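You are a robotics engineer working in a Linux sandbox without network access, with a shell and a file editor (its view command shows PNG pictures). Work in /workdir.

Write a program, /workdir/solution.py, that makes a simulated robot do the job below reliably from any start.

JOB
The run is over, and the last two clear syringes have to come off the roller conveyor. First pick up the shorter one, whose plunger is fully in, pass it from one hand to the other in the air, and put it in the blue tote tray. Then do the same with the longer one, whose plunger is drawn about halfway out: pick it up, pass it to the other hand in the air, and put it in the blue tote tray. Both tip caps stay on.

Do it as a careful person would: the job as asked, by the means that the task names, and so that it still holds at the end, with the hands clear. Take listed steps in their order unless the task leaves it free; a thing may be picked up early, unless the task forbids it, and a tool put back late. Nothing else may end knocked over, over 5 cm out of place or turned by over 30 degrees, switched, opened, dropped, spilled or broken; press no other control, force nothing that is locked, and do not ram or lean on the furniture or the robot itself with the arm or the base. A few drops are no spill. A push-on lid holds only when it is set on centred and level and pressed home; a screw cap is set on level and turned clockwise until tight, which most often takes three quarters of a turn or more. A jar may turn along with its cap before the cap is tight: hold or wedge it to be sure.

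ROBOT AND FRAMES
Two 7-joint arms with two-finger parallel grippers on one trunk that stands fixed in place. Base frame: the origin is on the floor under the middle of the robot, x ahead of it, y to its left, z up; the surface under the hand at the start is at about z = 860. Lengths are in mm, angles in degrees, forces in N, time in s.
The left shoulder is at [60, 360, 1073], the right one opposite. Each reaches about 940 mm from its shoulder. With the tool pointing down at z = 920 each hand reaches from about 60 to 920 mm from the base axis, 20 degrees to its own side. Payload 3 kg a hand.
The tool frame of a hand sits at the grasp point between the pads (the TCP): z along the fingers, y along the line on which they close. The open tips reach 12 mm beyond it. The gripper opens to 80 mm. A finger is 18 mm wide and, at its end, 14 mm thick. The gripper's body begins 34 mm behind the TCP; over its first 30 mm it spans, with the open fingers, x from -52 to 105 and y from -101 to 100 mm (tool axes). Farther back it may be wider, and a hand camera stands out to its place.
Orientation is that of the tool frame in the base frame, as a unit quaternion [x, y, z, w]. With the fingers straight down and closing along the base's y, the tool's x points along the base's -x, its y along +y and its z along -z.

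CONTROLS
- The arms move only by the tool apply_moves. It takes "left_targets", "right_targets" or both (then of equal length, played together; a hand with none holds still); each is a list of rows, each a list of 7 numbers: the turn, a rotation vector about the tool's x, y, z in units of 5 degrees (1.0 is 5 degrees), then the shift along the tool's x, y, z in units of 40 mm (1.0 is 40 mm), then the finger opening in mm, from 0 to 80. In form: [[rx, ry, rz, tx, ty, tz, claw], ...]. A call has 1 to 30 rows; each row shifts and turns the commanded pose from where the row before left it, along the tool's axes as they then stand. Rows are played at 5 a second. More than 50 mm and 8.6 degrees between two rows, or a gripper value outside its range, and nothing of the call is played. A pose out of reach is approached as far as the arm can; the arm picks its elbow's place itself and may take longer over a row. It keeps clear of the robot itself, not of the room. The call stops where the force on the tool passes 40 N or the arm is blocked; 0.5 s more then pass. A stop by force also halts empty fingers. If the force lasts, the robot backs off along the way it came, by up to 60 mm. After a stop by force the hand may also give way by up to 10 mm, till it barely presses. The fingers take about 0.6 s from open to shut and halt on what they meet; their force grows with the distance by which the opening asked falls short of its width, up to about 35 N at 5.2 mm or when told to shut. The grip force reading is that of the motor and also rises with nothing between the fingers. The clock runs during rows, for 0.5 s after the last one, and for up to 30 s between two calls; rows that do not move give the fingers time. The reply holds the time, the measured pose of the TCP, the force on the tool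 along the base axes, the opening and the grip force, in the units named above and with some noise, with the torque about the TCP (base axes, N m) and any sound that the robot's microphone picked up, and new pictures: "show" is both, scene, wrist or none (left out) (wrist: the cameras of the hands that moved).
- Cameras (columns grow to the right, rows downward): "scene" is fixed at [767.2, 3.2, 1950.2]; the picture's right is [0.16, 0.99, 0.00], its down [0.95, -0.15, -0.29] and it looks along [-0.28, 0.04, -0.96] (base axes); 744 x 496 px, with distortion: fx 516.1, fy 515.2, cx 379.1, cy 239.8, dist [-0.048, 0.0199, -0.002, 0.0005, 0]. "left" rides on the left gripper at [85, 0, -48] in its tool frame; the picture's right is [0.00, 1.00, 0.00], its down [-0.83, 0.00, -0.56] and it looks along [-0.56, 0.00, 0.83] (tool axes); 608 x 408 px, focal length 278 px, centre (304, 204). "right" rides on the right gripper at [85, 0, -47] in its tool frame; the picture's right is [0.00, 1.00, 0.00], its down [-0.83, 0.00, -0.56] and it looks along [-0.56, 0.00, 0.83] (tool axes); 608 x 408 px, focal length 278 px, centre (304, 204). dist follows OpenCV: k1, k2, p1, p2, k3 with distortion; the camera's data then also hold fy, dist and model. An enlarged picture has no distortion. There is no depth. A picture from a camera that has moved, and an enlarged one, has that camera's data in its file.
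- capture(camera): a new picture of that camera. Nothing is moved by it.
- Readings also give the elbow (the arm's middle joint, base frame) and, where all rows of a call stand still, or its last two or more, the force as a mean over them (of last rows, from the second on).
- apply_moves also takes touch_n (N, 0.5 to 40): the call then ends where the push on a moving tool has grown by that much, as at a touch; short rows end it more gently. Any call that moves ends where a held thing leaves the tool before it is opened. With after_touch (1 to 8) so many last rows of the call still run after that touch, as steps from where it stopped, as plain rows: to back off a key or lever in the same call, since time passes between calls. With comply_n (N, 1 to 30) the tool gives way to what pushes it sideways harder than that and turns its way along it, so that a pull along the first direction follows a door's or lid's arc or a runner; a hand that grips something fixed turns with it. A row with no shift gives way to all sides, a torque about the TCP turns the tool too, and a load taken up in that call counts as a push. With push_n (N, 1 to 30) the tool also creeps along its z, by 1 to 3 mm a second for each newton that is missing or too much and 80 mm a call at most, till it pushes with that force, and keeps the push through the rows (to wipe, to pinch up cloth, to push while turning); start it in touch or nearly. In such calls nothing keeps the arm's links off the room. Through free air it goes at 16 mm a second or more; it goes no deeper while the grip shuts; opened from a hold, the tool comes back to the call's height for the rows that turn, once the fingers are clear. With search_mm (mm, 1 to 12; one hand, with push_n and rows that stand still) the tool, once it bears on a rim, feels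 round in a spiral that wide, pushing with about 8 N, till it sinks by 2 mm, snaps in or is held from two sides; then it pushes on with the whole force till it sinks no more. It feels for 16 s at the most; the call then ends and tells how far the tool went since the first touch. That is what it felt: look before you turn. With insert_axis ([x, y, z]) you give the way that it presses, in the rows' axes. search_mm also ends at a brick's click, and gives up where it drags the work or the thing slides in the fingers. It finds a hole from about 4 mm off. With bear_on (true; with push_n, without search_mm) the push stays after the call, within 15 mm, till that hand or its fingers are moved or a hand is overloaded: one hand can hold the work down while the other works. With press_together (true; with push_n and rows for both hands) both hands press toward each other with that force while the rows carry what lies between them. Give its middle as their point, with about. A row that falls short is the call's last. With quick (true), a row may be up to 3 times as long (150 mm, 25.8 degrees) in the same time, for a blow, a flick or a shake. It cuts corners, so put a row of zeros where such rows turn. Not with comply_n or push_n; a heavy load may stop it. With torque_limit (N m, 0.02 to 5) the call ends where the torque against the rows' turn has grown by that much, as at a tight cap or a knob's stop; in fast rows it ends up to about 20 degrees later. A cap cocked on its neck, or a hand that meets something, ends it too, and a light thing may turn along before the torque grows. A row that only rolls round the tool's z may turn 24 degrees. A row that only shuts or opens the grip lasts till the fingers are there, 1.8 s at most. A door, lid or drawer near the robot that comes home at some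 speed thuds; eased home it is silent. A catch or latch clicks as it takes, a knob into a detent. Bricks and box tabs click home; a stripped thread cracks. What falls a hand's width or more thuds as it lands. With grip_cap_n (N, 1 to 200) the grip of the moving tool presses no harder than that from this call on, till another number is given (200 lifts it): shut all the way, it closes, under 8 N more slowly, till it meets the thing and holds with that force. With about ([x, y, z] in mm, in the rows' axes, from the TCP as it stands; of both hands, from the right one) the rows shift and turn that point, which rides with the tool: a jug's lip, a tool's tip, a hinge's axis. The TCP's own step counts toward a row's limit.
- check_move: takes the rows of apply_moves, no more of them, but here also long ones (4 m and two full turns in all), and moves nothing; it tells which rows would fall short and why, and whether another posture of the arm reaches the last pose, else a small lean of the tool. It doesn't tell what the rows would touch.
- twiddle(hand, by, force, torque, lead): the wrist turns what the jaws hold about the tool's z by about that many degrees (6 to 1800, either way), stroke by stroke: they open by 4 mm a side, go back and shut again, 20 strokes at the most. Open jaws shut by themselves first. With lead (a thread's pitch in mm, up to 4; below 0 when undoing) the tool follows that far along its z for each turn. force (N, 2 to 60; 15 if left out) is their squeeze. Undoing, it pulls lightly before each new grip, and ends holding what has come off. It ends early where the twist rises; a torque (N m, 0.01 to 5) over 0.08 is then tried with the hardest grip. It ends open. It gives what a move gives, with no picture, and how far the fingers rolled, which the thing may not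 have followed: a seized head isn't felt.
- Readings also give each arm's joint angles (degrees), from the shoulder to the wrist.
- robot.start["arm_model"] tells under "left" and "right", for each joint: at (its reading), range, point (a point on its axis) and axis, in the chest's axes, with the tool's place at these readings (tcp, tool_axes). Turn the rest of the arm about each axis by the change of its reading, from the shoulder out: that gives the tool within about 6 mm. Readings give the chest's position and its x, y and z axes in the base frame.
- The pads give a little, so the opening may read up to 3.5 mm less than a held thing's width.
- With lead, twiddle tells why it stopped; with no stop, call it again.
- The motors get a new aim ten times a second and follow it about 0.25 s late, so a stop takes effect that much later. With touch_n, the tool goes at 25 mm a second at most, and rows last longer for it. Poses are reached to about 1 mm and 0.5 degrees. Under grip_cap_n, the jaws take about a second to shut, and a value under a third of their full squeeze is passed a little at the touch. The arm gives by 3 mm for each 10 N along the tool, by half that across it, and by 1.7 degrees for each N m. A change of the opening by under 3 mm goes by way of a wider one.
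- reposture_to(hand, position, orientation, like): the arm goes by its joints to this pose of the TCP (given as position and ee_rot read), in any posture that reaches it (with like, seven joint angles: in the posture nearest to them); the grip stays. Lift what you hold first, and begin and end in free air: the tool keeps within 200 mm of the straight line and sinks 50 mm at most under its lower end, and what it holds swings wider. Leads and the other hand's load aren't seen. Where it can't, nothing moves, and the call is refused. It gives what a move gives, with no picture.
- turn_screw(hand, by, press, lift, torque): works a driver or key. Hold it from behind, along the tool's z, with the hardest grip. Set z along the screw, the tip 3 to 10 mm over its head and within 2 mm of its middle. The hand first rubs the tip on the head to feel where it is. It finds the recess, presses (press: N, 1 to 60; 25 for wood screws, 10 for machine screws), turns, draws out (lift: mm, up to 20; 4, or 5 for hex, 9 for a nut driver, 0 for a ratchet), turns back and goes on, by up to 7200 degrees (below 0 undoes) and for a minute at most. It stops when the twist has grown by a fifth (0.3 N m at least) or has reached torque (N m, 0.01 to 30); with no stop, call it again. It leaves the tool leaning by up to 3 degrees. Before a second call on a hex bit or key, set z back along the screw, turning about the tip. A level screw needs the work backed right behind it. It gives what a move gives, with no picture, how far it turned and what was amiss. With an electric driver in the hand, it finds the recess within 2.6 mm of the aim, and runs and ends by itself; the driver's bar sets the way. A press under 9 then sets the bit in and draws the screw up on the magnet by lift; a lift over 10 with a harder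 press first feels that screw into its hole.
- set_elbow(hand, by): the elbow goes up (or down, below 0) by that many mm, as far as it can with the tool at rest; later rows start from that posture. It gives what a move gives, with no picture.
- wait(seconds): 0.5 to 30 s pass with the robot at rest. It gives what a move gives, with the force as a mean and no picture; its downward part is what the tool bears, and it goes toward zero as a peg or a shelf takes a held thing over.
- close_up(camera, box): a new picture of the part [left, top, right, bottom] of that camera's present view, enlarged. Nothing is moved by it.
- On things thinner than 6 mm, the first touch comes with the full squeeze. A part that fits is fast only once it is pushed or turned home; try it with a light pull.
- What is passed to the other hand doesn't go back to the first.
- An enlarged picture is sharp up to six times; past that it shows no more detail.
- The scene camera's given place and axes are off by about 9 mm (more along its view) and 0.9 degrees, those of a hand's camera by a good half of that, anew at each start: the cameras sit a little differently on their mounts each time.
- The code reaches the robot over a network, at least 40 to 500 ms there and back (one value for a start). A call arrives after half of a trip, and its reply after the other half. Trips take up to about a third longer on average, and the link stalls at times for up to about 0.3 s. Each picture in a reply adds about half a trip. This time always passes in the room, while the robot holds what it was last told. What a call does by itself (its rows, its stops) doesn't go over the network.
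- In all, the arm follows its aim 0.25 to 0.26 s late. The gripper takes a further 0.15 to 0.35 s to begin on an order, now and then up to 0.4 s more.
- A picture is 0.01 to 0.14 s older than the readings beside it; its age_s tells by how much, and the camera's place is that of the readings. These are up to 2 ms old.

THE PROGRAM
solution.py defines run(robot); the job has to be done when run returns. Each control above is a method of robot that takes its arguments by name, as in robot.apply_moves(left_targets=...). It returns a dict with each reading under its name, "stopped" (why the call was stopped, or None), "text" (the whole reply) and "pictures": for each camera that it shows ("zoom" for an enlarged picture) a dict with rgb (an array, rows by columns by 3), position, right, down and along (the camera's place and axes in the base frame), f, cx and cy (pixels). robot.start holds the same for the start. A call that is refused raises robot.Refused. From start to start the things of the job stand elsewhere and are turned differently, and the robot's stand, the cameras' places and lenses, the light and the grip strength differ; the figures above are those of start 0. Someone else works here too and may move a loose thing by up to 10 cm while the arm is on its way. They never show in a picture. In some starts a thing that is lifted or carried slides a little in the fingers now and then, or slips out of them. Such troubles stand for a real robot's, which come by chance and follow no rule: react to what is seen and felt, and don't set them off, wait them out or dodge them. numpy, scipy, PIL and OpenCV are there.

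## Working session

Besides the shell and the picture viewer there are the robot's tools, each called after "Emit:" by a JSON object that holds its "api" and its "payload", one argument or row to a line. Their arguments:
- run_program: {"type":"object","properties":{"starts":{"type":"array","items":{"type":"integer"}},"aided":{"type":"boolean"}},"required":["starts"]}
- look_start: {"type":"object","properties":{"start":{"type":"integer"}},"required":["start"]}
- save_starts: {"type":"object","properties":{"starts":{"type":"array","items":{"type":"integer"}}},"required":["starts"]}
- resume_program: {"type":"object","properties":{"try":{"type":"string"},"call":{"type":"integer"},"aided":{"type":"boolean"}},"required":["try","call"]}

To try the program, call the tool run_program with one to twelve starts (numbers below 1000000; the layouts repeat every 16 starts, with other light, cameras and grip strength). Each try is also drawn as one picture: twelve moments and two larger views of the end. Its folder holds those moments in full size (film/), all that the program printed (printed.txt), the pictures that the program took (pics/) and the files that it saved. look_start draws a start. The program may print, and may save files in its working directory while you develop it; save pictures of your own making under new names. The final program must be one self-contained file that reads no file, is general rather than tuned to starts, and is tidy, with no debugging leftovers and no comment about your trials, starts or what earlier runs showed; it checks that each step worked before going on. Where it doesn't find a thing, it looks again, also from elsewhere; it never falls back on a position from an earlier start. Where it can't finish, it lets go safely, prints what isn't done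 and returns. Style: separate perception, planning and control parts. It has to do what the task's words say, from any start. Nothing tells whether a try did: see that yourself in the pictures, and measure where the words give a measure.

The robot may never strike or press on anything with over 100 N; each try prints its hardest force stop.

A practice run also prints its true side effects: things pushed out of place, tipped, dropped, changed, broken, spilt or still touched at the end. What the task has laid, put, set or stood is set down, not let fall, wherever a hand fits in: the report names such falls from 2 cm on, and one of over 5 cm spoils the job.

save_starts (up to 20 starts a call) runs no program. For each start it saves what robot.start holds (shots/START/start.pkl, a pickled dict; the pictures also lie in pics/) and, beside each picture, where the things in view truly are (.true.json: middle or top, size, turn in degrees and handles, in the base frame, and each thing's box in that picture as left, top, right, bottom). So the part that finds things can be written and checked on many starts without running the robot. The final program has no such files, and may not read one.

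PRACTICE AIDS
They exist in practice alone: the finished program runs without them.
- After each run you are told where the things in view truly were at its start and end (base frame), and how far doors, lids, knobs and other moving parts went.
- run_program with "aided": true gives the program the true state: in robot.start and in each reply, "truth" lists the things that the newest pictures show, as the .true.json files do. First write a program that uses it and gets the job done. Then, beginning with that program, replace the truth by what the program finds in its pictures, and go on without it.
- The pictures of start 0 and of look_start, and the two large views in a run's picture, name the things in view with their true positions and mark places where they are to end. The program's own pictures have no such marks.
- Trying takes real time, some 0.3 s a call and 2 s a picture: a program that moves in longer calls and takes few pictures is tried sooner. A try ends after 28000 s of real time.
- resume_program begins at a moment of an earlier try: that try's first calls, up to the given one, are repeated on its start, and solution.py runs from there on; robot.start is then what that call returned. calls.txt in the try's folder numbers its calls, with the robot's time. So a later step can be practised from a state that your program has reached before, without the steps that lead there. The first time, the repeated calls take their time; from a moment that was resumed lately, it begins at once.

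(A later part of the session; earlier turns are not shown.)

Emit:
{"api": "run_program", "payload": {
  "starts": [508,531,562,505,525,574],
  "aided": true
}}

```text
start 508: the program ran to its end; ended at 223 s after 89 calls; force stops 0; side effects: none; picture: runs/040_start508/film.png
truly, at the start (base frame, mm): syringe middle [735.0, -281.0, 890.0], turned 45.0 degrees; blue tote tray middle [429.0, 172.0, 882.0], turned -142.0 degrees; syringe middle [623.0, -394.0, 890.0], turned -135.0 degrees; batch card middle [619.0, 202.0, 860.0], turned 139.0 degrees; tip cap middle [688.0, -234.0, 891.0], turned 45.0 degrees; conveyor emergency stop middle [786.0, 232.0, 951.0], slid to 0.0 (shut 0.0, open 8.0); tip cap middle [577.0, -347.0, 890.0], turned -135.0 degrees
truly, at the end (base frame, mm): syringe middle [407.0, 141.0, 875.0], turned -130.0 degrees; blue tote tray middle [428.0, 170.0, 882.0], turned -142.0 degrees; syringe middle [447.0, 194.0, 875.0], turned 39.0 degrees; roller chain middle [606.0, -399.0, 879.0], slid to -0.0 (shut -4.0, open 36.0); kitchen scale tare button middle [733.0, 485.0, 879.0], slid to -0.0 (shut 0.0, open 2.0); kitchen scale middle [711.0, 385.0, 869.0], turned 135.0 degrees; tip cap middle [405.0, 245.0, 872.0], turned 39.0 degrees
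truly, parts that move: conveyor emergency stop slides from 0 (shut) to 8 (open) mm: 0 at the start, 0 to 0 on the way, 0 at the end; kitchen scale tare button slides from 0 (shut) to 2 (open) mm: -0 at the start, -0 to -0 on the way, -0 at the end; roller chain slides from -4 (shut) to 36 (open) mm: -0 at the start, -0 to -0 on the way, -0 at the end; syringe plunger slides from 0 (shut) to 66 (open) mm: 35 at the start, -0 to 35 on the way, 0 at the end; speed dial turns from 0 (shut) to 100 (open) degrees: 50 at the start, 50 to 50 on the way, 50 at the end; line main switch turns from 0 (shut) to 90 (open) degrees: 90 at the start, 90 to 90 on the way, 90 at the end
The shorter syringe is in the tray, with its cap on.
The longer syringe is in the tray, with its cap on.

start 531: the program ran to its end; ended at 232 s after 87 calls; force stops 0; side effects: none; picture: runs/040_start531/film.png
truly, at the start (base frame, mm): syringe middle [699.0, -387.0, 890.0], turned 45.0 degrees; blue tote tray middle [520.0, -18.0, 883.0], turned -38.0 degrees; syringe middle [588.0, -500.0, 890.0], turned -135.0 degrees; tip cap middle [653.0, -340.0, 891.0], turned 45.0 degrees; conveyor emergency stop middle [751.0, 126.0, 951.0], slid to 0.0 (shut 0.0, open 8.0); syringe plunger middle [714.0, -402.0, 890.0], slid to -0.0 (shut 0.0, open 66.0); tip cap middle [541.0, -453.0, 890.0], turned -135.0 degrees; roller chain middle [571.0, -505.0, 879.0], slid to -0.0 (shut -4.0, open 36.0); line main switch middle [816.0, 191.0, 932.0], turned to 90.0 degrees (shut 0.0, open 90.0); syringe plunger middle [628.0, -540.0, 890.0], slid to 35.0 (shut 0.0, open 66.0); kitchen scale middle [675.0, 279.0, 869.0], turned 135.0 degrees; speed dial middle [808.0, 87.0,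 933.0], turned to 50.0 degrees (shut 0.0, open 100.0); counter zero button middle [857.0, 158.0, 929.0], slid to -0.0 (shut 0.0, open 4.0); kitchen scale tare button middle [697.0, 379.0, 879.0], slid to -0.0 (shut 0.0, open 2.0); jog button middle [887.0, 129.0, 929.0], slid to -0.0 (shut 0.0, open 4.0); batch card middle [711.0, 11.0, 860.0], turned 139.0 degrees
truly, at the end (base frame, mm): syringe middle [494.0, -12.0, 875.0], turned 143.0 degrees; blue tote tray middle [520.0, -18.0, 883.0], turned -38.0 degrees; syringe middle [552.0, -38.0, 875.0], turned -38.0 degrees; roller chain middle [571.0, -505.0, 879.0], slid to -0.0 (shut -4.0, open 36.0); kitchen scale middle [675.0, 279.0, 869.0], turned 135.0 degrees
truly, parts that move: conveyor emergency stop slides from 0 (shut) to 8 (open) mm: 0 at the start, 0 to 0 on the way, 0 at the end; syringe plunger slides from 0 (shut) to 66 (open) mm: -0 at the start, -0 to 35 on the way, 0 at the end; roller chain slides from -4 (shut) to 36 (open) mm: -0 at the start, -0 to -0 on the way, -0 at the end; line main switch turns from 0 (shut) to 90 (open) degrees: 90 at the start, 90 to 90 on the way, 90 at the end; speed dial turns from 0 (shut) to 100 (open) degrees: 50 at the start, 50 to 50 on the way, 50 at the end; counter zero button slides from 0 (shut) to 4 (open) mm: -0 at the start, -0 to -0 on the way, -0 at the end; kitchen scale tare button slides from 0 (shut) to 2 (open) mm: -0 at the start, -0 to -0 on the way, -0 at the end; jog button slides from 0 (shut) to 4 (open) mm: -0 at the start, -0 to -0 on the way, -0 at the end
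The shorter syringe is in the tray, with its cap on.
The longer syringe is in the tray, with its cap on.

start 562: the program ran to its end; ended at 223 s after 86 calls; force stops 0; side effects: none; picture: runs/040_start562/film.png
truly, at the start (base frame, mm): syringe middle [699.0, -387.0, 890.0], turned 45.0 degrees; blue tote tray middle [496.0, 27.0, 882.0], turned -162.0 degrees; syringe middle [588.0, -500.0, 890.0], turned -135.0 degrees; tip cap middle [653.0, -340.0, 891.0], turned 45.0 degrees; conveyor emergency stop middle [751.0, 126.0, 951.0], slid to 0.0 (shut 0.0, open 8.0); kitchen scale middle [675.0, 279.0, 869.0], turned 135.0 degrees; syringe plunger middle [714.0, -402.0, 890.0], slid to -0.0 (shut 0.0, open 66.0); kitchen scale tare button middle [697.0, 379.0, 879.0], slid to -0.0 (shut 0.0, open 2.0); batch card middle [728.0, -49.0, 860.0], turned 139.0 degrees; line main switch middle [816.0, 191.0, 932.0], turned to 90.0 degrees (shut 0.0, open 90.0); tip cap middle [541.0, -453.0, 890.0], turned -135.0 degrees; speed dial middle [808.0, 87.0, 933.0], turned to 50.0 degrees (shut 0.0, open 100.0); counter zero button middle [857.0, 158.0, 929.0], slid to -0.0 (shut 0.0, open 4.0); roller chain middle [571.0, -505.0, 879.0], slid to -0.0 (shut -4.0, open 36.0); syringe plunger middle [628.0, -540.0, 890.0], slid to 35.0 (shut 0.0, open 66.0); jog button middle [887.0, 129.0, 929.0], slid to -0.0 (shut 0.0, open 4.0)
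truly, at the end (base frame, mm): syringe middle [472.0, 10.0, 875.0], turned -160.0 degrees; blue tote tray middle [496.0, 27.0, 882.0], turned -162.0 degrees; syringe middle [524.0, 42.0, 875.0], turned 18.0 degrees; roller chain middle [571.0, -505.0, 879.0], slid to 0.0 (shut -4.0, open 36.0); kitchen scale tare button middle [697.0, 379.0, 879.0], slid to -0.0 (shut 0.0, open 2.0); kitchen scale middle [675.0, 279.0, 869.0], turned 135.0 degrees
truly, parts that move: conveyor emergency stop slides from 0 (shut) to 8 (open) mm: 0 at the start, 0 to 0 on the way, 0 at the end; syringe plunger slides from 0 (shut) to 66 (open) mm: -0 at the start, -0 to 35 on the way, 0 at the end; kitchen scale tare button slides from 0 (shut) to 2 (open) mm: -0 at the start, -0 to -0 on the way, -0 at the end; line main switch turns from 0 (shut) to 90 (open) degrees: 90 at the start, 90 to 90 on the way, 90 at the end; speed dial turns from 0 (shut) to 100 (open) degrees: 50 at the start, 50 to 50 on the way, 50 at the end; counter zero button slides from 0 (shut) to 4 (open) mm: -0 at the start, -0 to -0 on the way, -0 at the end; roller chain slides from -4 (shut) to 36 (open) mm: -0 at the start, -0 to -0 on the way, 0 at the end; jog button slides from 0 (shut) to 4 (open) mm: -0 at the start, -0 to -0 on the way, -0 at the end
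The shorter syringe is in the tray, with its cap on.
The longer syringe is in the tray, with its cap on.

start 505: the program ran to its end; ended at 233 s after 86 calls; force stops 0; side effects: none; picture: runs/040_start505/film.png
truly, at the start (base frame, mm): syringe middle [770.0, -316.0, 890.0], turned 45.0 degrees; blue tote tray middle [554.0, 79.0, 883.0], turned 149.0 degrees; syringe middle [659.0, -429.0, 890.0], turned -135.0 degrees; conveyor emergency stop middle [822.0, 197.0, 951.0], slid to 0.0 (shut 0.0, open 8.0); kitchen scale middle [746.0, 350.0, 869.0], turned 135.0 degrees; batch card middle [644.0, 176.0, 860.0], turned 139.0 degrees; line main switch middle [887.0, 262.0, 932.0], turned to 90.0 degrees (shut 0.0, open 90.0); kitchen scale tare button middle [768.0, 450.0, 879.0], slid to -0.0 (shut 0.0, open 2.0); tip cap middle [723.0, -269.0, 891.0], turned 45.0 degrees; speed dial middle [879.0, 158.0, 933.0], turned to 50.0 degrees (shut 0.0, open 100.0); counter zero button middle [928.0, 229.0, 929.0], slid to -0.0 (shut 0.0, open 4.0); tip cap middle [612.0, -383.0, 890.0], turned -135.0 degrees; jog button middle [957.0, 199.0, 929.0], slid to -0.0 (shut 0.0, open 4.0)
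truly, at the end (base frame, mm): syringe middle [585.0, 70.0, 875.0], turned -31.0 degrees; blue tote tray middle [554.0, 79.0, 883.0], turned 149.0 degrees; syringe middle [527.0, 87.0, 875.0], turned 148.0 degrees; roller chain middle [641.0, -434.0, 879.0], slid to -0.0 (shut -4.0, open 36.0); kitchen scale tare button middle [768.0, 450.0, 879.0], slid to -0.0 (shut 0.0, open 2.0)
truly, parts that move: conveyor emergency stop slides from 0 (shut) to 8 (open) mm: 0 at the start, 0 to 0 on the way, 0 at the end; line main switch turns from 0 (shut) to 90 (open) degrees: 90 at the start, 90 to 90 on the way, 90 at the end; kitchen scale tare button slides from 0 (shut) to 2 (open) mm: -0 at the start, -0 to -0 on the way, -0 at the end; speed dial turns from 0 (shut) to 100 (open) degrees: 50 at the start, 50 to 50 on the way, 50 at the end; counter zero button slides from 0 (shut) to 4 (open) mm: -0 at the start, -0 to -0 on the way, -0 at the end; jog button slides from 0 (shut) to 4 (open) mm: -0 at the start, -0 to -0 on the way, -0 at the end; roller chain slides from -4 (shut) to 36 (open) mm: -0 at the start, -0 to -0 on the way, -0 at the end; syringe plunger slides from 0 (shut) to 66 (open) mm: 35 at the start, -0 to 35 on the way, 0 at the end
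The shorter syringe is in the tray, with its cap on.
The longer syringe is in the tray, with its cap on.

start 525: the program ran to its end; ended at 228 s after 85 calls; force stops 0; side effects: none; picture: runs/040_start525/film.png
truly, at the start (base frame, mm): syringe middle [699.0, -316.0, 890.0], turned 45.0 degrees; blue tote tray middle [610.0, -56.0, 883.0], turned 128.0 degrees; syringe middle [588.0, -429.0, 890.0], turned -135.0 degrees; conveyor emergency stop middle [751.0, 197.0, 951.0], slid to 0.0 (shut 0.0, open 8.0); speed dial middle [808.0, 158.0, 933.0], turned to 50.0 degrees (shut 0.0, open 100.0); batch card middle [713.0, 83.0, 860.0], turned 139.0 degrees; tip cap middle [653.0, -269.0, 891.0], turned 45.0 degrees; line main switch middle [816.0, 262.0, 932.0], turned to 90.0 degrees (shut 0.0, open 90.0); kitchen scale middle [675.0, 350.0, 869.0], turned 135.0 degrees; tip cap middle [541.0, -383.0, 890.0], turned -135.0 degrees; counter zero button middle [857.0, 229.0, 929.0], slid to -0.0 (shut 0.0, open 4.0); syringe plunger middle [714.0, -331.0, 890.0], slid to -0.0 (shut 0.0, open 66.0); roller chain middle [571.0, -434.0, 879.0], slid to -0.0 (shut -4.0, open 36.0); jog button middle [887.0, 199.0, 929.0], slid to -0.0 (shut 0.0, open 4.0); syringe plunger middle [628.0, -469.0, 890.0], slid to 35.0 (shut 0.0, open 66.0); kitchen scale tare button middle [697.0, 450.0, 879.0], slid to -0.0 (shut 0.0, open 2.0)
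truly, at the end (base frame, mm): syringe middle [634.0, -71.0, 875.0], turned -51.0 degrees; blue tote tray middle [610.0, -56.0, 883.0], turned 128.0 degrees; syringe middle [577.0, -30.0, 875.0], turned 127.0 degrees; roller chain middle [571.0, -434.0, 879.0], slid to 0.0 (shut -4.0, open 36.0); kitchen scale tare button middle [697.0, 450.0, 879.0], slid to -0.0 (shut 0.0, open 2.0); kitchen scale middle [675.0, 350.0, 869.0], turned 135.0 degrees
truly, parts that move: conveyor emergency stop slides from 0 (shut) to 8 (open) mm: 0 at the start, 0 to 0 on the way, 0 at the end; speed dial turns from 0 (shut) to 100 (open) degrees: 50 at the start, 50 to 50 on the way, 50 at the end; line main switch turns from 0 (shut) to 90 (open) degrees: 90 at the start, 90 to 90 on the way, 90 at the end; counter zero button slides from 0 (shut) to 4 (open) mm: -0 at the start, -0 to -0 on the way, -0 at the end; syringe plunger slides from 0 (shut) to 66 (open) mm: -0 at the start, -0 to 35 on the way, -0 at the end; roller chain slides from -4 (shut) to 36 (open) mm: -0 at the start, -0 to -0 on the way, 0 at the end; jog button slides from 0 (shut) to 4 (open) mm: -0 at the start, -0 to -0 on the way, -0 at the end; kitchen scale tare button slides from 0 (shut) to 2 (open) mm: -0 at the start, -0 to -0 on the way, -0 at the end
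The shorter syringe is in the tray, with its cap on.
The longer syringe is in the tray, with its cap on.

start 574: the program ran to its end; ended at 238 s after 86 calls; force stops 0; side effects: none; picture: runs/040_start574/film.png
truly, at the start (base frame, mm): syringe middle [664.0, -351.0, 890.0], turned 45.0 degrees; blue tote tray middle [348.0, 177.0, 882.0], turned 88.0 degrees; syringe middle [553.0, -465.0, 890.0], turned -135.0 degrees; conveyor emergency stop middle [716.0, 161.0, 951.0], slid to 0.0 (shut 0.0, open 8.0); batch card middle [696.0, -17.0, 860.0], turned 139.0 degrees; speed dial middle [773.0, 122.0, 933.0], turned to 50.0 degrees (shut 0.0, open 100.0); kitchen scale tare button middle [662.0, 414.0, 879.0], slid to -0.0 (shut 0.0, open 2.0); line main switch middle [781.0, 226.0, 932.0], turned to 90.0 degrees (shut 0.0, open 90.0); kitchen scale middle [640.0, 315.0, 869.0], turned 135.0 degrees; tip cap middle [617.0, -305.0, 891.0], turned 45.0 degrees; counter zero button middle [822.0, 194.0, 929.0], slid to -0.0 (shut 0.0, open 4.0); jog button middle [851.0, 164.0, 929.0], slid to -0.0 (shut 0.0, open 4.0)
truly, at the end (base frame, mm): syringe middle [355.0, 149.0, 875.0], turned -90.0 degrees; blue tote tray middle [348.0, 177.0, 882.0], turned 88.0 degrees; syringe middle [341.0, 205.0, 875.0], turned 88.0 degrees; roller chain middle [535.0, -470.0, 879.0], slid to -0.0 (shut -4.0, open 36.0); kitchen scale tare button middle [662.0, 414.0, 879.0], slid to -0.0 (shut 0.0, open 2.0); kitchen scale middle [640.0, 315.0, 869.0], turned 135.0 degrees
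truly, parts that move: conveyor emergency stop slides from 0 (shut) to 8 (open) mm: 0 at the start, 0 to 0 on the way, 0 at the end; speed dial turns from 0 (shut) to 100 (open) degrees: 50 at the start, 50 to 50 on the way, 50 at the end; kitchen scale tare button slides from 0 (shut) to 2 (open) mm: -0 at the start, -0 to -0 on the way, -0 at the end; line main switch turns from 0 (shut) to 90 (open) degrees: 90 at the start, 90 to 90 on the way, 90 at the end; counter zero button slides from 0 (shut) to 4 (open) mm: -0 at the start, -0 to -0 on the way, -0 at the end; jog button slides from 0 (shut) to 4 (open) mm: -0 at the start, -0 to -0 on the way, -0 at the end; roller chain slides from -4 (shut) to 36 (open) mm: -0 at the start, -0 to -0 on the way, -0 at the end; syringe plunger slides from 0 (shut) to 66 (open) mm: 35 at the start, -0 to 35 on the way, 0 at the end
The shorter syringe is in the tray, with its cap on.
The longer syringe is in the tray, with its cap on.
```

```bash
cd /workdir; ls; cat dev/build.sh; wc -l src/*.py; awk 'length>120' src/*.py
```

```text
dev
pics
runs
shots
solution.py
src
src_v015
src_v018
src_v022
src_v028
src_v034
start0
#!/bin/sh
cd /workdir; cat src/a_head.py src/b_perception.py src/c_planning.py src/d_control.py src/e_job.py > solution.py
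for f in "$@"; do cat dev/$f.py >> solution.py; done
python -c "import ast;ast.parse(open('/workdir/solution.py').read())" && wc -l solution.py
  106 src/a_head.py
  444 src/b_perception.py
  227 src/c_planning.py
  143 src/d_control.py
  348 src/e_job.py
 1268 total
```

```bash
cd /workdir; cat src/a_head.py src/b_perception.py
```

```text
"""Take two syringes off a roller conveyor, pass each from hand to hand, and lay them in a blue tray.

Lengths are in mm, angles in degrees, forces in N, and places in the robot's base frame.
The file has four parts: perception, planning, control, and the job that ties them together.
"""
import itertools
from dataclasses import dataclass, replace

import cv2
import numpy as np
from scipy.ndimage import map_coordinates
from scipy.spatial.transform import Rotation

UP = np.array([0.0, 0.0, 1.0])
HANDS = ('left', 'right')
TABLE_Z = 860.0

# The tray: half its length and width at the rim, and the heights of its rim and floor.
TRAY_HALF = np.array([135.0, 95.0])
TRAY_RIM_Z = TABLE_Z + 45.0
TRAY_FLOOR_Z = TABLE_Z + 4.0

# A syringe: stations along its axis, counted from the barrel's middle toward the plunger, and radii.
CAP_END, SHOULDER, STOPPER_IN, FLANGE, THUMB_IN = -84.0, -46.5, -27.0, 57.0, 66.0
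CAP_RADIUS, STOPPER_RADIUS, BARREL_RADIUS, FLANGE_RADIUS = 3.7, 7.0, 8.8, 13.2
DRAWN_OUT = 18.0

# A finger pad in the tool frame: half its width, its two ends along z, and its thickness at front and base.
PAD_HALF_WIDTH, PAD_BASE, PAD_TIP, PAD_FRONT, PAD_BACK = 8.0, -4.0, 12.0, 9.55, 8.0


def unit(vector):
    return vector / np.linalg.norm(vector, axis=-1, keepdims=True)


def turn(rotation_vector):
    return Rotation.from_rotvec(rotation_vector, degrees=True).as_matrix()


def heading(vector):
    return float(np.degrees(np.arctan2(vector[1], vector[0])))


def flat_distance(a, b):
    return float(np.hypot(a[0] - b[0], a[1] - b[1]))


@dataclass(frozen=True)
class Frame:
    """A place and three axes, which are the matrix's columns."""
    origin: np.ndarray
    axes: np.ndarray

    def to_parent(self, points):
        return self.origin + np.asarray(points, float) @ self.axes.T

    def to_local(self, points):
        return (np.asarray(points, float) - self.origin) @ self.axes

    def carry(self, local):
        return Frame(self.to_parent(local.origin), self.axes @ local.axes)

    def relative(self, other):
        return Frame(self.to_local(other.origin), self.axes.T @ other.axes)

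    def varied(self, changes):
        """Origins and axes after each change: a shift and a rotation vector in the frame's own axes."""
        changes = np.atleast_2d(changes)
        return self.to_parent(changes[:, :3]), self.axes @ turn(changes[:, 3:])

    def changed(self, change):
        origins, axes = self.varied(change)
        return Frame(origins[0], axes[0])


@dataclass(frozen=True)
class Syringe:
    """The frame's x runs from the tip to the plunger; drawn is how far the plunger is out.

    A stray syringe has left its place on the rollers, so it may lie aslant and on any background.
    """
    frame: Frame
    drawn: float
    quality: float
    stray: bool = False

    @property
    def kind(self):
        return 'longer' if self.drawn > DRAWN_OUT else 'shorter'

    def point(self, station):
        return self.frame.to_parent([station, 0.0, 0.0])

    def spine(self):
        return np.linspace(self.point(CAP_END), self.point(THUMB_IN + self.drawn), 20)


@dataclass(frozen=True)
class Tray:
    """The frame sits in the middle of the rim, with x along the long side."""
    frame: Frame
    quality: float

    def room(self, points):
        """The least distance by which the points lie inside the rim, seen from above."""
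        return float(np.min(TRAY_HALF - np.abs(self.frame.to_local(points)[..., :2])))


# ---------------------------------------------------------------------------------------------------------------------
# Perception
# ---------------------------------------------------------------------------------------------------------------------

def tool_frame(reading, hand):
    return Frame(np.array(reading[f'{hand}_position'], float),
                 Rotation.from_quat(reading[f'{hand}_ee_rot']).as_matrix())


def camera_frame(picture):
    axes = np.column_stack([picture['right'], picture['down'], picture['along']])
    return Frame(np.array(picture['position'], float), Rotation.from_matrix(axes).as_matrix())


def colour_cast(picture):
    """A camera's gains for red, green and blue, from a wide picture, whose lighter parts are mostly grey."""
    colours = np.asarray(picture['rgb'], np.float32)[::2, ::2].reshape(-1, 3) + 1.0
    darkest = np.where(colours.max(axis=1) < 245.0, colours.min(axis=1), 0.0)
    light = colours[darkest >= np.percentile(darkest, 65)]
    return np.median(light / light.mean(axis=1, keepdims=True), axis=0)


def white_balanced(rgb, cast):
    balanced = rgb / cast
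    burnt_out = np.clip((rgb - 235.0) / 15.0, 0.0, 1.0)
    return balanced + burnt_out * (balanced.max(axis=2, keepdims=True) - balanced)


class View:
    """A picture and its camera. Rows from finger_row on show the camera's own gripper."""

    def __init__(self, picture, frame=None, cast=None, colour_penalty=1.0):
        self.frame = frame or camera_frame(picture)
        self.focal = np.array([picture['f'], picture.get('fy', picture['f'])], float)
        self.centre = np.array([picture['cx'], picture['cy']], float) - 0.5
        self.distortion = picture.get('dist')
        rgb = np.asarray(picture['rgb'], np.float32)
        self.size = np.array(rgb.shape[1::-1])
        self.finger_row = self.size[1]
        smooth = white_balanced(cv2.GaussianBlur(rgb, (0, 0), 0.6), colour_cast(picture) if cast is None else cast)
        self.colours = np.log(smooth + 20.0)
        self.whiteness = np.log(np.maximum(smooth.min(axis=2) - colour_penalty * np.ptp(smooth, axis=2), 0.0) + 30.0)
        red, green, blue = cv2.split(smooth)
        saturation = np.minimum(blue - red, 1.6 * (blue - green)) / (blue + red + 12.0)
        self.blueness = np.clip((saturation - 0.17) / 0.13, 0.0, 1.0)
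        self._slopes = {}

    def pixels(self, camera_points):
        depth = camera_points[..., 2:]
        flat = np.where(depth > 1.0, camera_points[..., :2] / np.maximum(depth, 1.0), 5.0)
        if self.distortion is not None:
            k1, k2, p1, p2, _ = self.distortion
            x, y = flat[..., 0], flat[..., 1]
            r2 = np.minimum(x * x + y * y, 2.0)
            gain = 1.0 + k1 * r2 + k2 * r2 * r2
            flat = np.stack([x * gain + 2 * p1 * x * y + p2 * (r2 + 2 * x * x),
                             y * gain + 2 * p2 * x * y + p1 * (r2 + 2 * y * y)], axis=-1)
        return flat * self.focal + self.centre

    def project(self, points):
        return self.pixels(self.frame.to_local(points))

    def shows(self, pixels):
        return np.all((pixels >= 1) & (pixels <= self.size - 2), axis=-1)

    def sample(self, image, pixels):
        return map_coordinates(image, [pixels[..., 1], pixels[..., 0]], order=1, mode='nearest')

    def edge_match(self, pixels, ahead, blur, softness, glow=0.0):
        """How the picture's slope lies to an outline that runs from each pixel toward the one ahead.

        Gives the slope's part across the outline (1: a clear edge, brighter on the right) and its part along it.
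        glow is the number of pixels by which the bright side seems to spread over the dark one.
        """
        if blur not in self._slopes:
            smooth = cv2.GaussianBlur(self.whiteness, (0, 0), blur)
            self._slopes[blur] = [slope * 2.5 * blur for slope in np.gradient(smooth)[::-1]]
        step = ahead - pixels
        dx, dy = np.moveaxis(step, -1, 0) / (np.linalg.norm(step, axis=-1) + 1e-9)
        places = pixels + np.stack([glow * dy, -glow * dx], axis=-1)
        gx, gy = (self.sample(slope, places) for slope in self._slopes[blur])
        scale = self.shows(pixels) / np.sqrt(gx * gx + gy * gy + softness ** 2)
        return (gy * dx - gx * dy) * scale, (gx * dx + gy * dy) * scale

    def top_view(self, image, middle, half, pitch):
        """The image spread over the level plane through middle, with each cell's place and whether it is seen."""
        offsets = np.arange(-half, half + pitch / 2, pitch)
        x, y = np.meshgrid(offsets, offsets)
        places = middle + np.dstack([x, y, np.zeros_like(x)])
        pixels = self.project(places).astype(np.float32)
        seen = self.shows(pixels) & (pixels[..., 1] < self.finger_row)
        return cv2.remap(image, pixels, None, cv2.INTER_LINEAR, borderMode=cv2.BORDER_REPLICATE), places, seen

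    def aim(self, height):
        """Where the middle of the picture meets a level plane, and how far around that the picture reaches."""
        along = self.frame.axes[:, 2]
        distance = (self.frame.origin[2] - height) / max(-along[2], 0.5)
        middle = self.frame.origin + along * distance
        return np.array([middle[0], middle[1], height]), float(np.clip(1.3 * distance, 200.0, 750.0))


def grid(*ranges):
    return np.array(list(itertools.product(*ranges)), float)


def climb(score, start, steps, halvings=4):
    """Walk uphill from start on a score that takes many parameter rows at once; a step of 0 locks a parameter."""
    best = np.array(start, float)
    moves = grid(*[(0.0, -step, step) if step else (0.0,) for step in steps])
    moves = moves[np.count_nonzero(moves, axis=1) <= 3]
    for _ in range(halvings):
        for _ in range(12):
            scores = score(best + moves)
            choice = int(np.argmax(scores))
            if choice == 0:
                break
            best = best + moves[choice]
        moves = moves / 2
    return best, float(scores[choice])


def stroke(start, end, count, weight):
    """Rows of point, direction and weight along a straight edge."""
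    start, end = np.array(start, float), np.array(end, float)
    share = (np.arange(count)[:, None] + 0.5) / count
    return np.column_stack([start + share * (end - start), np.tile([*unit(end - start), weight], (count, 1))])


def mirrored(edges):
    """The edges together with their mirror image in y, which keeps the same side on its right."""
    return np.vstack([edges, edges * [1, -1, 1, -1, 1, -1, 1]])


def pad_edges(gap):
    """The outline of the dark finger pads in the tool frame, with the brighter side on its right."""
    x, inner = PAD_HALF_WIDTH, gap / 2 + 1.5
    front, back = gap / 2 + PAD_FRONT, gap / 2 + PAD_BACK
    return mirrored(np.vstack([stroke((x, front, PAD_BASE), (x, front, PAD_TIP), 10, 1.0),
                               stroke((-x, back, PAD_BASE), (x, back, PAD_BASE), 8, 1.0),
                               stroke((x, front, PAD_TIP), (x, inner, PAD_TIP), 5, 0.6),
                               stroke((-x, inner, PAD_BASE), (-x, back, PAD_BASE), 5, 0.6)]))


def calibrate_camera(readings, hand):
    """The change that takes a hand camera's given frame to its true one, found from where it sees its own pads."""
    shots = []
    for reading in readings:
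        picture = reading['pictures'][hand]
        mount = tool_frame(reading, hand).relative(camera_frame(picture))
        shots.append((View(picture, mount, colour_penalty=0.0), pad_edges(reading[f'{hand}_finger_gap'])))

    def score(changes, blur):
        total = 0.0
        for view, edges in shots:
            origins, axes = view.frame.varied(changes)
            points = (edges[:, :3] - origins[:, None]) @ axes
            ahead = points + 0.1 * edges[:, 3:6] @ axes
            across, _ = view.edge_match(view.pixels(points), view.pixels(ahead), blur, 0.5)
            total = total + across @ edges[:, 6] / edges[:, 6].sum()
        return total / len(shots) - 0.01 * np.sum(changes[:, 3:] ** 2, axis=1)

    sideways = np.arange(-15, 15.1, 1.5)
    changes = grid(sideways, sideways, np.arange(-27, 27.1, 3), [0], [0], [0])
    starts = changes[np.argsort(-score(changes, 2.5))[:3]]
    rough = max((climb(lambda c: score(c, 2.5), start, (1, 1, 2, 0, 0, 0), 2) for start in starts), key=lambda f: f[1])
    return climb(lambda c: score(c, 0.9), rough[0], (0.4, 0.4, 0.8, 0, 0, 0.4))


def hand_view(reading, hand, correction, cast):
    picture = reading['pictures'][hand]
    view = View(picture, camera_frame(picture).changed(correction), cast)
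    view.finger_row = view.project(tool_frame(reading, hand).to_parent([PAD_HALF_WIDTH, 0.0, PAD_TIP]))[1] - 3
    return view


def arc(station, radius, angles, weight):
    """Rows of point, direction and weight on a circle round the syringe's axis."""
    a = np.radians(angles)
    zero = np.zeros_like(a)
    return np.column_stack([zero + station, radius * np.cos(a), radius * np.sin(a),
                            zero, -np.sin(a), np.cos(a), zero + weight])


# A syringe's outline, with x along its axis and z toward the camera. The sides have the syringe on their right.
SYRINGE_SIDES = mirrored(np.vstack([
    stroke((-37, BARREL_RADIUS, 0), (47, BARREL_RADIUS, 0), 20, 1.0),
    stroke((SHOULDER + 1, 7.3, 0), (-39, 8.2, 0), 2, 1.0),
    stroke((SHOULDER - 0.5, 4.5, 0), (SHOULDER + 0.5, 6.7, 0), 2, 2.0)]))
SYRINGE_MARKS = mirrored(np.vstack([
    stroke((CAP_END + 5, CAP_RADIUS - 0.6, 0), (SHOULDER - 3, CAP_RADIUS + 0.4, 0), 8, 1.0),
    stroke((CAP_END, 0, 0), (CAP_END, 2, 0), 1, 2.0),
    arc(FLANGE, FLANGE_RADIUS, [-36, -24, -12, 0, 12, 24, 36], 1.0)]))
SYRINGE_EDGES = np.vstack([SYRINGE_SIDES, SYRINGE_MARKS])
SYRINGE_WEIGHTS = SYRINGE_EDGES[:, 6] / SYRINGE_EDGES[:, 6].sum()
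IS_SIDE = np.arange(len(SYRINGE_EDGES)) < len(SYRINGE_SIDES)
IS_CROSSWISE = np.abs(SYRINGE_EDGES[:, 3]) < 0.8
SHOULDER_POINTS = np.flatnonzero(np.abs(SYRINGE_EDGES[:, 0] - SHOULDER) < 1).reshape(2, -1)
BARREL_STATIONS = np.arange(-46.0, 56.0)
GLOW = 0.6


def facing(view, origins, axes):
    """Syringe axes rolled so that z points toward the camera."""
    along = axes[..., 0]
    side = unit(np.cross(view.frame.origin - origins, along))
    return np.stack([along, side, np.cross(along, side)], axis=-1)


def outline_match(view, frame, changes, blur, bright):
    """For each change of the frame, how well each outline point fits, and whether it is in the picture.

    With bright, the barrel has to be much lighter than what lies behind it; without, any faint edge counts.
    """
    origins, axes = frame.varied(changes)
    to_base = facing(view, origins, axes).transpose(0, 2, 1)
    points = origins[:, None] + SYRINGE_EDGES[:, :3] @ to_base
    pixels = view.project(points)
    ahead = view.project(points + 0.1 * SYRINGE_EDGES[:, 3:6] @ to_base)
    across, along = view.edge_match(pixels, ahead, blur, 0.25 if bright else 0.03, GLOW * bright * IS_SIDE)
    return np.where(bright & IS_SIDE, across, across ** 2 - along ** 2), view.shows(pixels)


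def barrel_profile(view, frame):
    """How white the barrel looks at each of the BARREL_STATIONS."""
    barrel = Frame(frame.origin, facing(view, frame.origin, frame.axes))
    x, y = grid(BARREL_STATIONS, np.linspace(-6, 6, 9)).T
    pixels = view.project(barrel.to_parent(np.column_stack([x, y, np.sqrt(STOPPER_RADIUS ** 2 - y ** 2)])))
    return np.median(view.sample(view.whiteness, pixels).reshape(len(BARREL_STATIONS), -1), axis=1)


def plunger_travel(view, frame):
    """How far the plunger is out, from where its dark stopper sits in the barrel, and how much darker that is."""
    profile = barrel_profile(view, frame)

    def level(start, end):
        return profile[(BARREL_STATIONS >= start) & (BARREL_STATIONS <= end)].mean()

    travels = np.arange(-2.0, 56.0)
    contrasts = [min(level(at - 18, at - 11), level(at + 10, at + 18)) - level(at - 8, at + 8)
                 for at in STOPPER_IN + travels]
    best = int(np.argmax(contrasts))
    return max(float(travels[best]), 0.0), float(contrasts[best])


def fit_outline(view, frame, trials, steps, leeway, bright=True):
    """The syringe frame that fits best near the given one, how well its outline fits, and how well its ends do.

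    trials are the changes tried first, steps those of the refinement, and leeway says what change is unremarkable.
    """
    def score(changes, blur):
        match, _ = outline_match(view, frame, changes, blur, bright)
        return match @ SYRINGE_WEIGHTS - 0.01 * np.sum((changes / leeway) ** 2, axis=1)

    pixels_per_mm = view.focal[0] / max(view.frame.to_local(frame.origin)[2], 50.0)
    coarse, fine = (round(float(np.clip(mm * pixels_per_mm, 0.7, 3.0)), 1) for mm in (1.3 if bright else 0.7, 0.4))
    change = trials[np.argmax(score(trials, coarse))]
    change, _ = climb(lambda c: score(c, coarse), change, steps, 1)
    toward_camera = unit(frame.to_local(view.frame.origin))
    slides = change + grid(np.arange(-6, 7), np.arange(-9, 10, 3)) @ [[1, 0, 0, 0, 0, 0], [*toward_camera, 0, 0, 0]]
    change, _ = climb(lambda c: score(c, fine), slides[np.argmax(score(slides, fine))], np.array(steps) / 2, 3)
    (match,), (seen,) = outline_match(view, frame, change, fine, bright)
    if bright:
        ends = match[SHOULDER_POINTS].mean(axis=1).min() / 0.6
    else:
        ends = match[IS_CROSSWISE].sum() / max(seen[IS_CROSSWISE].sum(), 1) / 0.45
    return frame.changed(change), match @ SYRINGE_WEIGHTS / max(seen @ SYRINGE_WEIGHTS, 0.7), ends


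def fit_syringe(view, *search):
    frame, outline, ends = fit_outline(view, *search)
    drawn, stopper = plunger_travel(view, frame)
    return Syringe(frame, drawn, float(outline * np.clip(ends, 0.3, 1.0) * np.clip(stopper / 0.08, 0.5, 1.0)))


def light_bars(view, height, count):
    """Frames of the most barrel-like light strips that the picture shows on a level plane."""
    middle, half = view.aim(height)
    pitch = 2.0
    image, places, seen = view.top_view(np.exp(view.whiteness), middle, half, pitch)
    size = image.shape[0]
    pivot = ((size - 1) / 2, (size - 1) / 2)
    best, best_angle = np.zeros_like(image), np.zeros_like(image)
    for angle in np.arange(0.0, 180.0, 6.0):
        spin = cv2.getRotationMatrix2D(pivot, angle, 1.0)
        level = cv2.warpAffine(image, spin, (size, size), borderMode=cv2.BORDER_REPLICATE)
        strip = cv2.blur(level, (13, 7))
        piece = (strip - np.maximum(np.roll(strip, 9, axis=0), np.roll(strip, -9, axis=0))) / (strip + 100.0)
        pieces = np.stack([np.roll(piece, shift, axis=1) for shift in (-13, 0, 13)])
        bar = (pieces.min(axis=0) + pieces.mean(axis=0)) / 2
        bar *= cv2.warpAffine(seen.astype(np.float32), spin, (size, size))
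        bar -= 0.7 * np.maximum(np.maximum(np.roll(bar, 65, axis=1), np.roll(bar, -65, axis=1)), 0.0)
        bar = cv2.warpAffine(bar, spin, (size, size), flags=cv2.INTER_LINEAR | cv2.WARP_INVERSE_MAP)
        best_angle[bar > best] = angle
        best = np.maximum(best, bar)
    frames = []
    while len(frames) < count and best.max() > 0.02:
        cell = np.unravel_index(np.argmax(best), best.shape)
        frames.append(Frame(places[cell], turn([0, 0, best_angle[cell]])))
        best[np.all(np.abs(frames[-1].to_local(places)) < [45, 14, 1], axis=-1)] = 0.0
    return frames


def find_syringes(view, height, count=18):
    """The syringes that lie at about this height, the clearest first."""
    trials = grid(np.arange(-10, 11, 2.5), [-2, 0, 2], [0], [0], [0], [-3, 0, 3])
    starts = grid([-22, 0, 22], [0], [0], [0], [0], [0, 180])
    found = [fit_syringe(view, bar.changed(start), trials, (1.5, 1, 2, 0, 0, 1), np.array([40, 20, 15, 1, 1, 20]))
             for bar in light_bars(view, height, count) for start in starts]
    return distinct([syringe for syringe in found if syringe.quality > 0.3])


def distinct(syringes):
    kept = []
    for syringe in sorted(syringes, key=lambda s: -s.quality):
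        if not any(np.all(np.abs(other.frame.to_local(syringe.frame.origin)[:2]) < [90, 14]) for other in kept):
            kept.append(syringe)
    return kept


def find_changes(before, after, near):
    """Syringe-sized patches around a place that differ between two pictures of one camera, the nearest first.

    Each is given twice, since the tip may be at either end.
    """
    change = after.colours - before.colours
    change = np.abs(cv2.GaussianBlur(change - np.median(change, axis=(0, 1)), (0, 0), 0.6)).max(axis=2)
    image, places, seen = after.top_view(change, near, 400.0, 2.0)
    mask = cv2.morphologyEx(((image > 0.07) & seen).astype(np.uint8), cv2.MORPH_CLOSE, np.ones((5, 5), np.uint8))
    _, labels, stats, _ = cv2.connectedComponentsWithStats(mask)
    patches = []
    for label in np.flatnonzero(stats[1:, cv2.CC_STAT_AREA] > 450) + 1:
        middle, sides, angle = cv2.minAreaRect(places[labels == label, :2].astype(np.float32))
        if 110.0 < max(sides) < 240.0:
            for yaw in angle + np.array([0.0, 180.0] if sides[0] > sides[1] else [90.0, 270.0]):
                patches.append(Syringe(Frame(np.array([*middle, near[2]]), turn([0, 0, yaw])), 0.0, 0.0, stray=True))
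    return sorted(patches, key=lambda patch: flat_distance(patch.frame.origin, near))


def find_strays(view, hint):
    """Syringes within a few centimetres of a hint, on any background, at any slant and with either end first.

    A roller has much the same outline as a barrel, but is darker.
    """
    level = Frame(hint.frame.origin, turn([0, 0, heading(hint.frame.axes[:, 0])]))
    yaws = np.add.outer([0, 180], np.arange(-18, 19, 2)).ravel()
    starts = grid(np.arange(-28, 29, 7), np.arange(-36, 37, 1.5), [0], [0], [0], yaws)
    trials = grid(np.arange(-12, 13, 3), [-1.5, 0, 1.5], [-12, -5, 2, 9], [0], [-12, -4, 4, 12], [-1.5, 0, 1.5])
    found = []
    for bright, blur in ((True, 2.0), (False, 1.2)):
        scores = outline_match(view, level, starts, blur, bright)[0] @ SYRINGE_WEIGHTS
        for _ in range(8):
            start = starts[np.argmax(scores)]
            scores[np.all(np.abs(starts - start) < [15, 5, 1, 1, 1, 5], axis=1)] = -1.0
            found.append(fit_syringe(view, level.changed(start), trials, (1.5, 0.7, 2, 0, 2, 0.7),
                                     np.array([30, 20, 15, 1, 12, 12]), bright))
    dark = np.percentile(view.whiteness, 90) - 0.65
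    return distinct([replace(fit, stray=True) for fit in found if np.median(barrel_profile(view, fit.frame)) > dark])


def refit_lying(view, syringe):
    """The same syringe in a closer picture."""
    if not syringe.stray:
        trials = grid(np.arange(-12, 13, 2), np.arange(-6, 7, 1.5), [-8, -4, 0, 4, 8], [0], [0], [-3, 0, 3])
        return fit_syringe(view, syringe.frame, trials, (1, 0.7, 1.5, 0, 1, 0.8), np.array([20, 12, 8, 1, 2.5, 8]))
    trials = grid(np.arange(-9, 10, 3), np.arange(-4, 5), [-8, -4, 0, 4], [0], [-5, 0, 5], [-2, 0, 2])
    fits = [fit_syringe(view, syringe.frame, trials, (1, 0.5, 1.5, 0, 1, 0.6), np.array([10, 6, 8, 1, 8, 4]), bright)
            for bright in (True, False)]
    return replace(max(fits, key=lambda fit: fit.quality), stray=True)


def refit_held(view, tool, held):
    """A held syringe's frame in the tool's. It may have slid along the pads or tilted, but not gone sideways."""
    trials = grid(np.arange(-8, 9, 2), [0], np.arange(-4, 5, 2), [0], np.arange(-12, 13, 3), [0])
    best, to_beat = held, 0.45
    for toward_tips in (0.0, 9.0):
        start = tool.carry(Frame(held.origin + [0.0, 0.0, toward_tips], held.axes))
        frame, outline, ends = fit_outline(view, start, trials, (1, 0.4, 1, 0, 1, 0.4), np.array([5, 1, 5, 1, 6, 1]))
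        quality = outline * np.clip(ends, 0.7, 1.0)
        if quality > to_beat:
            best, to_beat = tool.relative(frame), quality + 0.06
    return best


def cap_is_on(view, syringe):
    (match,), _ = outline_match(view, syringe.frame, np.zeros(6), 0.8, False)
    return match[SYRINGE_EDGES[:, 0] < SHOULDER - 15.0].mean() > 0.35


def tray_outline_score(view, frame, changes, band):
    """For each change of the tray's frame: the share of its outline that is blue inside only, and the share in view."""
    side = np.linspace(-0.85, 0.85, 14)
    ones = np.ones_like(side)
    rim = np.vstack([np.column_stack([sign * ones, side]) for sign in (-1, 1)]
                    + [np.column_stack([side, sign * ones]) for sign in (-1, 1)])
    outward = np.trunc(rim)
    origins, axes = frame.varied(changes)

    def blue(offset, drop):
        local = np.column_stack([rim * TRAY_HALF + outward * offset, np.full(len(rim), -drop)])
        pixels = view.project(origins[:, None] + local @ axes.transpose(0, 2, 1))
        return view.sample(view.blueness, pixels), view.shows(pixels)

    total = 0.0
    for offset in (band / 3, band):
        (inside, seen), (beside, seen_beside) = blue(-offset, 0.0), blue(offset, 0.0)
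        beside_foot, _ = blue(offset - 6.0, TRAY_RIM_Z - TABLE_Z)
        total = total + np.mean((inside - np.minimum(beside, beside_foot)) * seen * seen_beside, axis=1)
    return total / 2, np.mean(seen * seen_beside, axis=1)


def tray_is_at(view, tray):
    (match,), (share,) = tray_outline_score(view, tray.frame, np.zeros(6), 18.0)
    return match >= 0.3 * share


def fit_tray(view, frame):
    change = np.zeros(6)
    for band in (20.0, 6.0):
        change, quality = climb(lambda c: tray_outline_score(view, frame, c, band)[0] - 1e-5 * np.sum(c ** 2, 1),
                                change, np.array([1, 1, 0, 0, 0, 0.4]) * band / 2.5, 3)
    return Tray(frame.changed(change), quality)


def find_tray(view):
    """The best match for the tray in the picture, or None."""
    middle, half = view.aim(TRAY_RIM_Z)
    pitch = 6.0
    image, places, seen = view.top_view(view.blueness, middle, half + 100.0, pitch)
    image = (image - 0.3) * seen
    offsets = np.arange(-33, 34) * pitch
    cells = np.dstack(np.meshgrid(offsets, offsets))
    fits = []
    for angle in np.arange(0.0, 180.0, 6.0):
        axes = turn([0, 0, angle])
        depth = np.min(TRAY_HALF - np.abs(cells @ axes[:2, :2]), axis=-1)
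        kernel = (depth > 0).astype(np.float32) - ((depth <= 0) & (depth > -24))
        response = cv2.filter2D(image.astype(np.float32), -1, kernel, borderType=cv2.BORDER_CONSTANT)
        cell = np.unravel_index(np.argmax(response), response.shape)
        fits.append((response[cell], Frame(places[cell], axes)))
    fits.sort(key=lambda fit: -fit[0])
    tray = max((fit_tray(view, frame) for _, frame in fits[:4]), key=lambda t: t.quality)
    return tray if tray.quality > 0.3 else None
```

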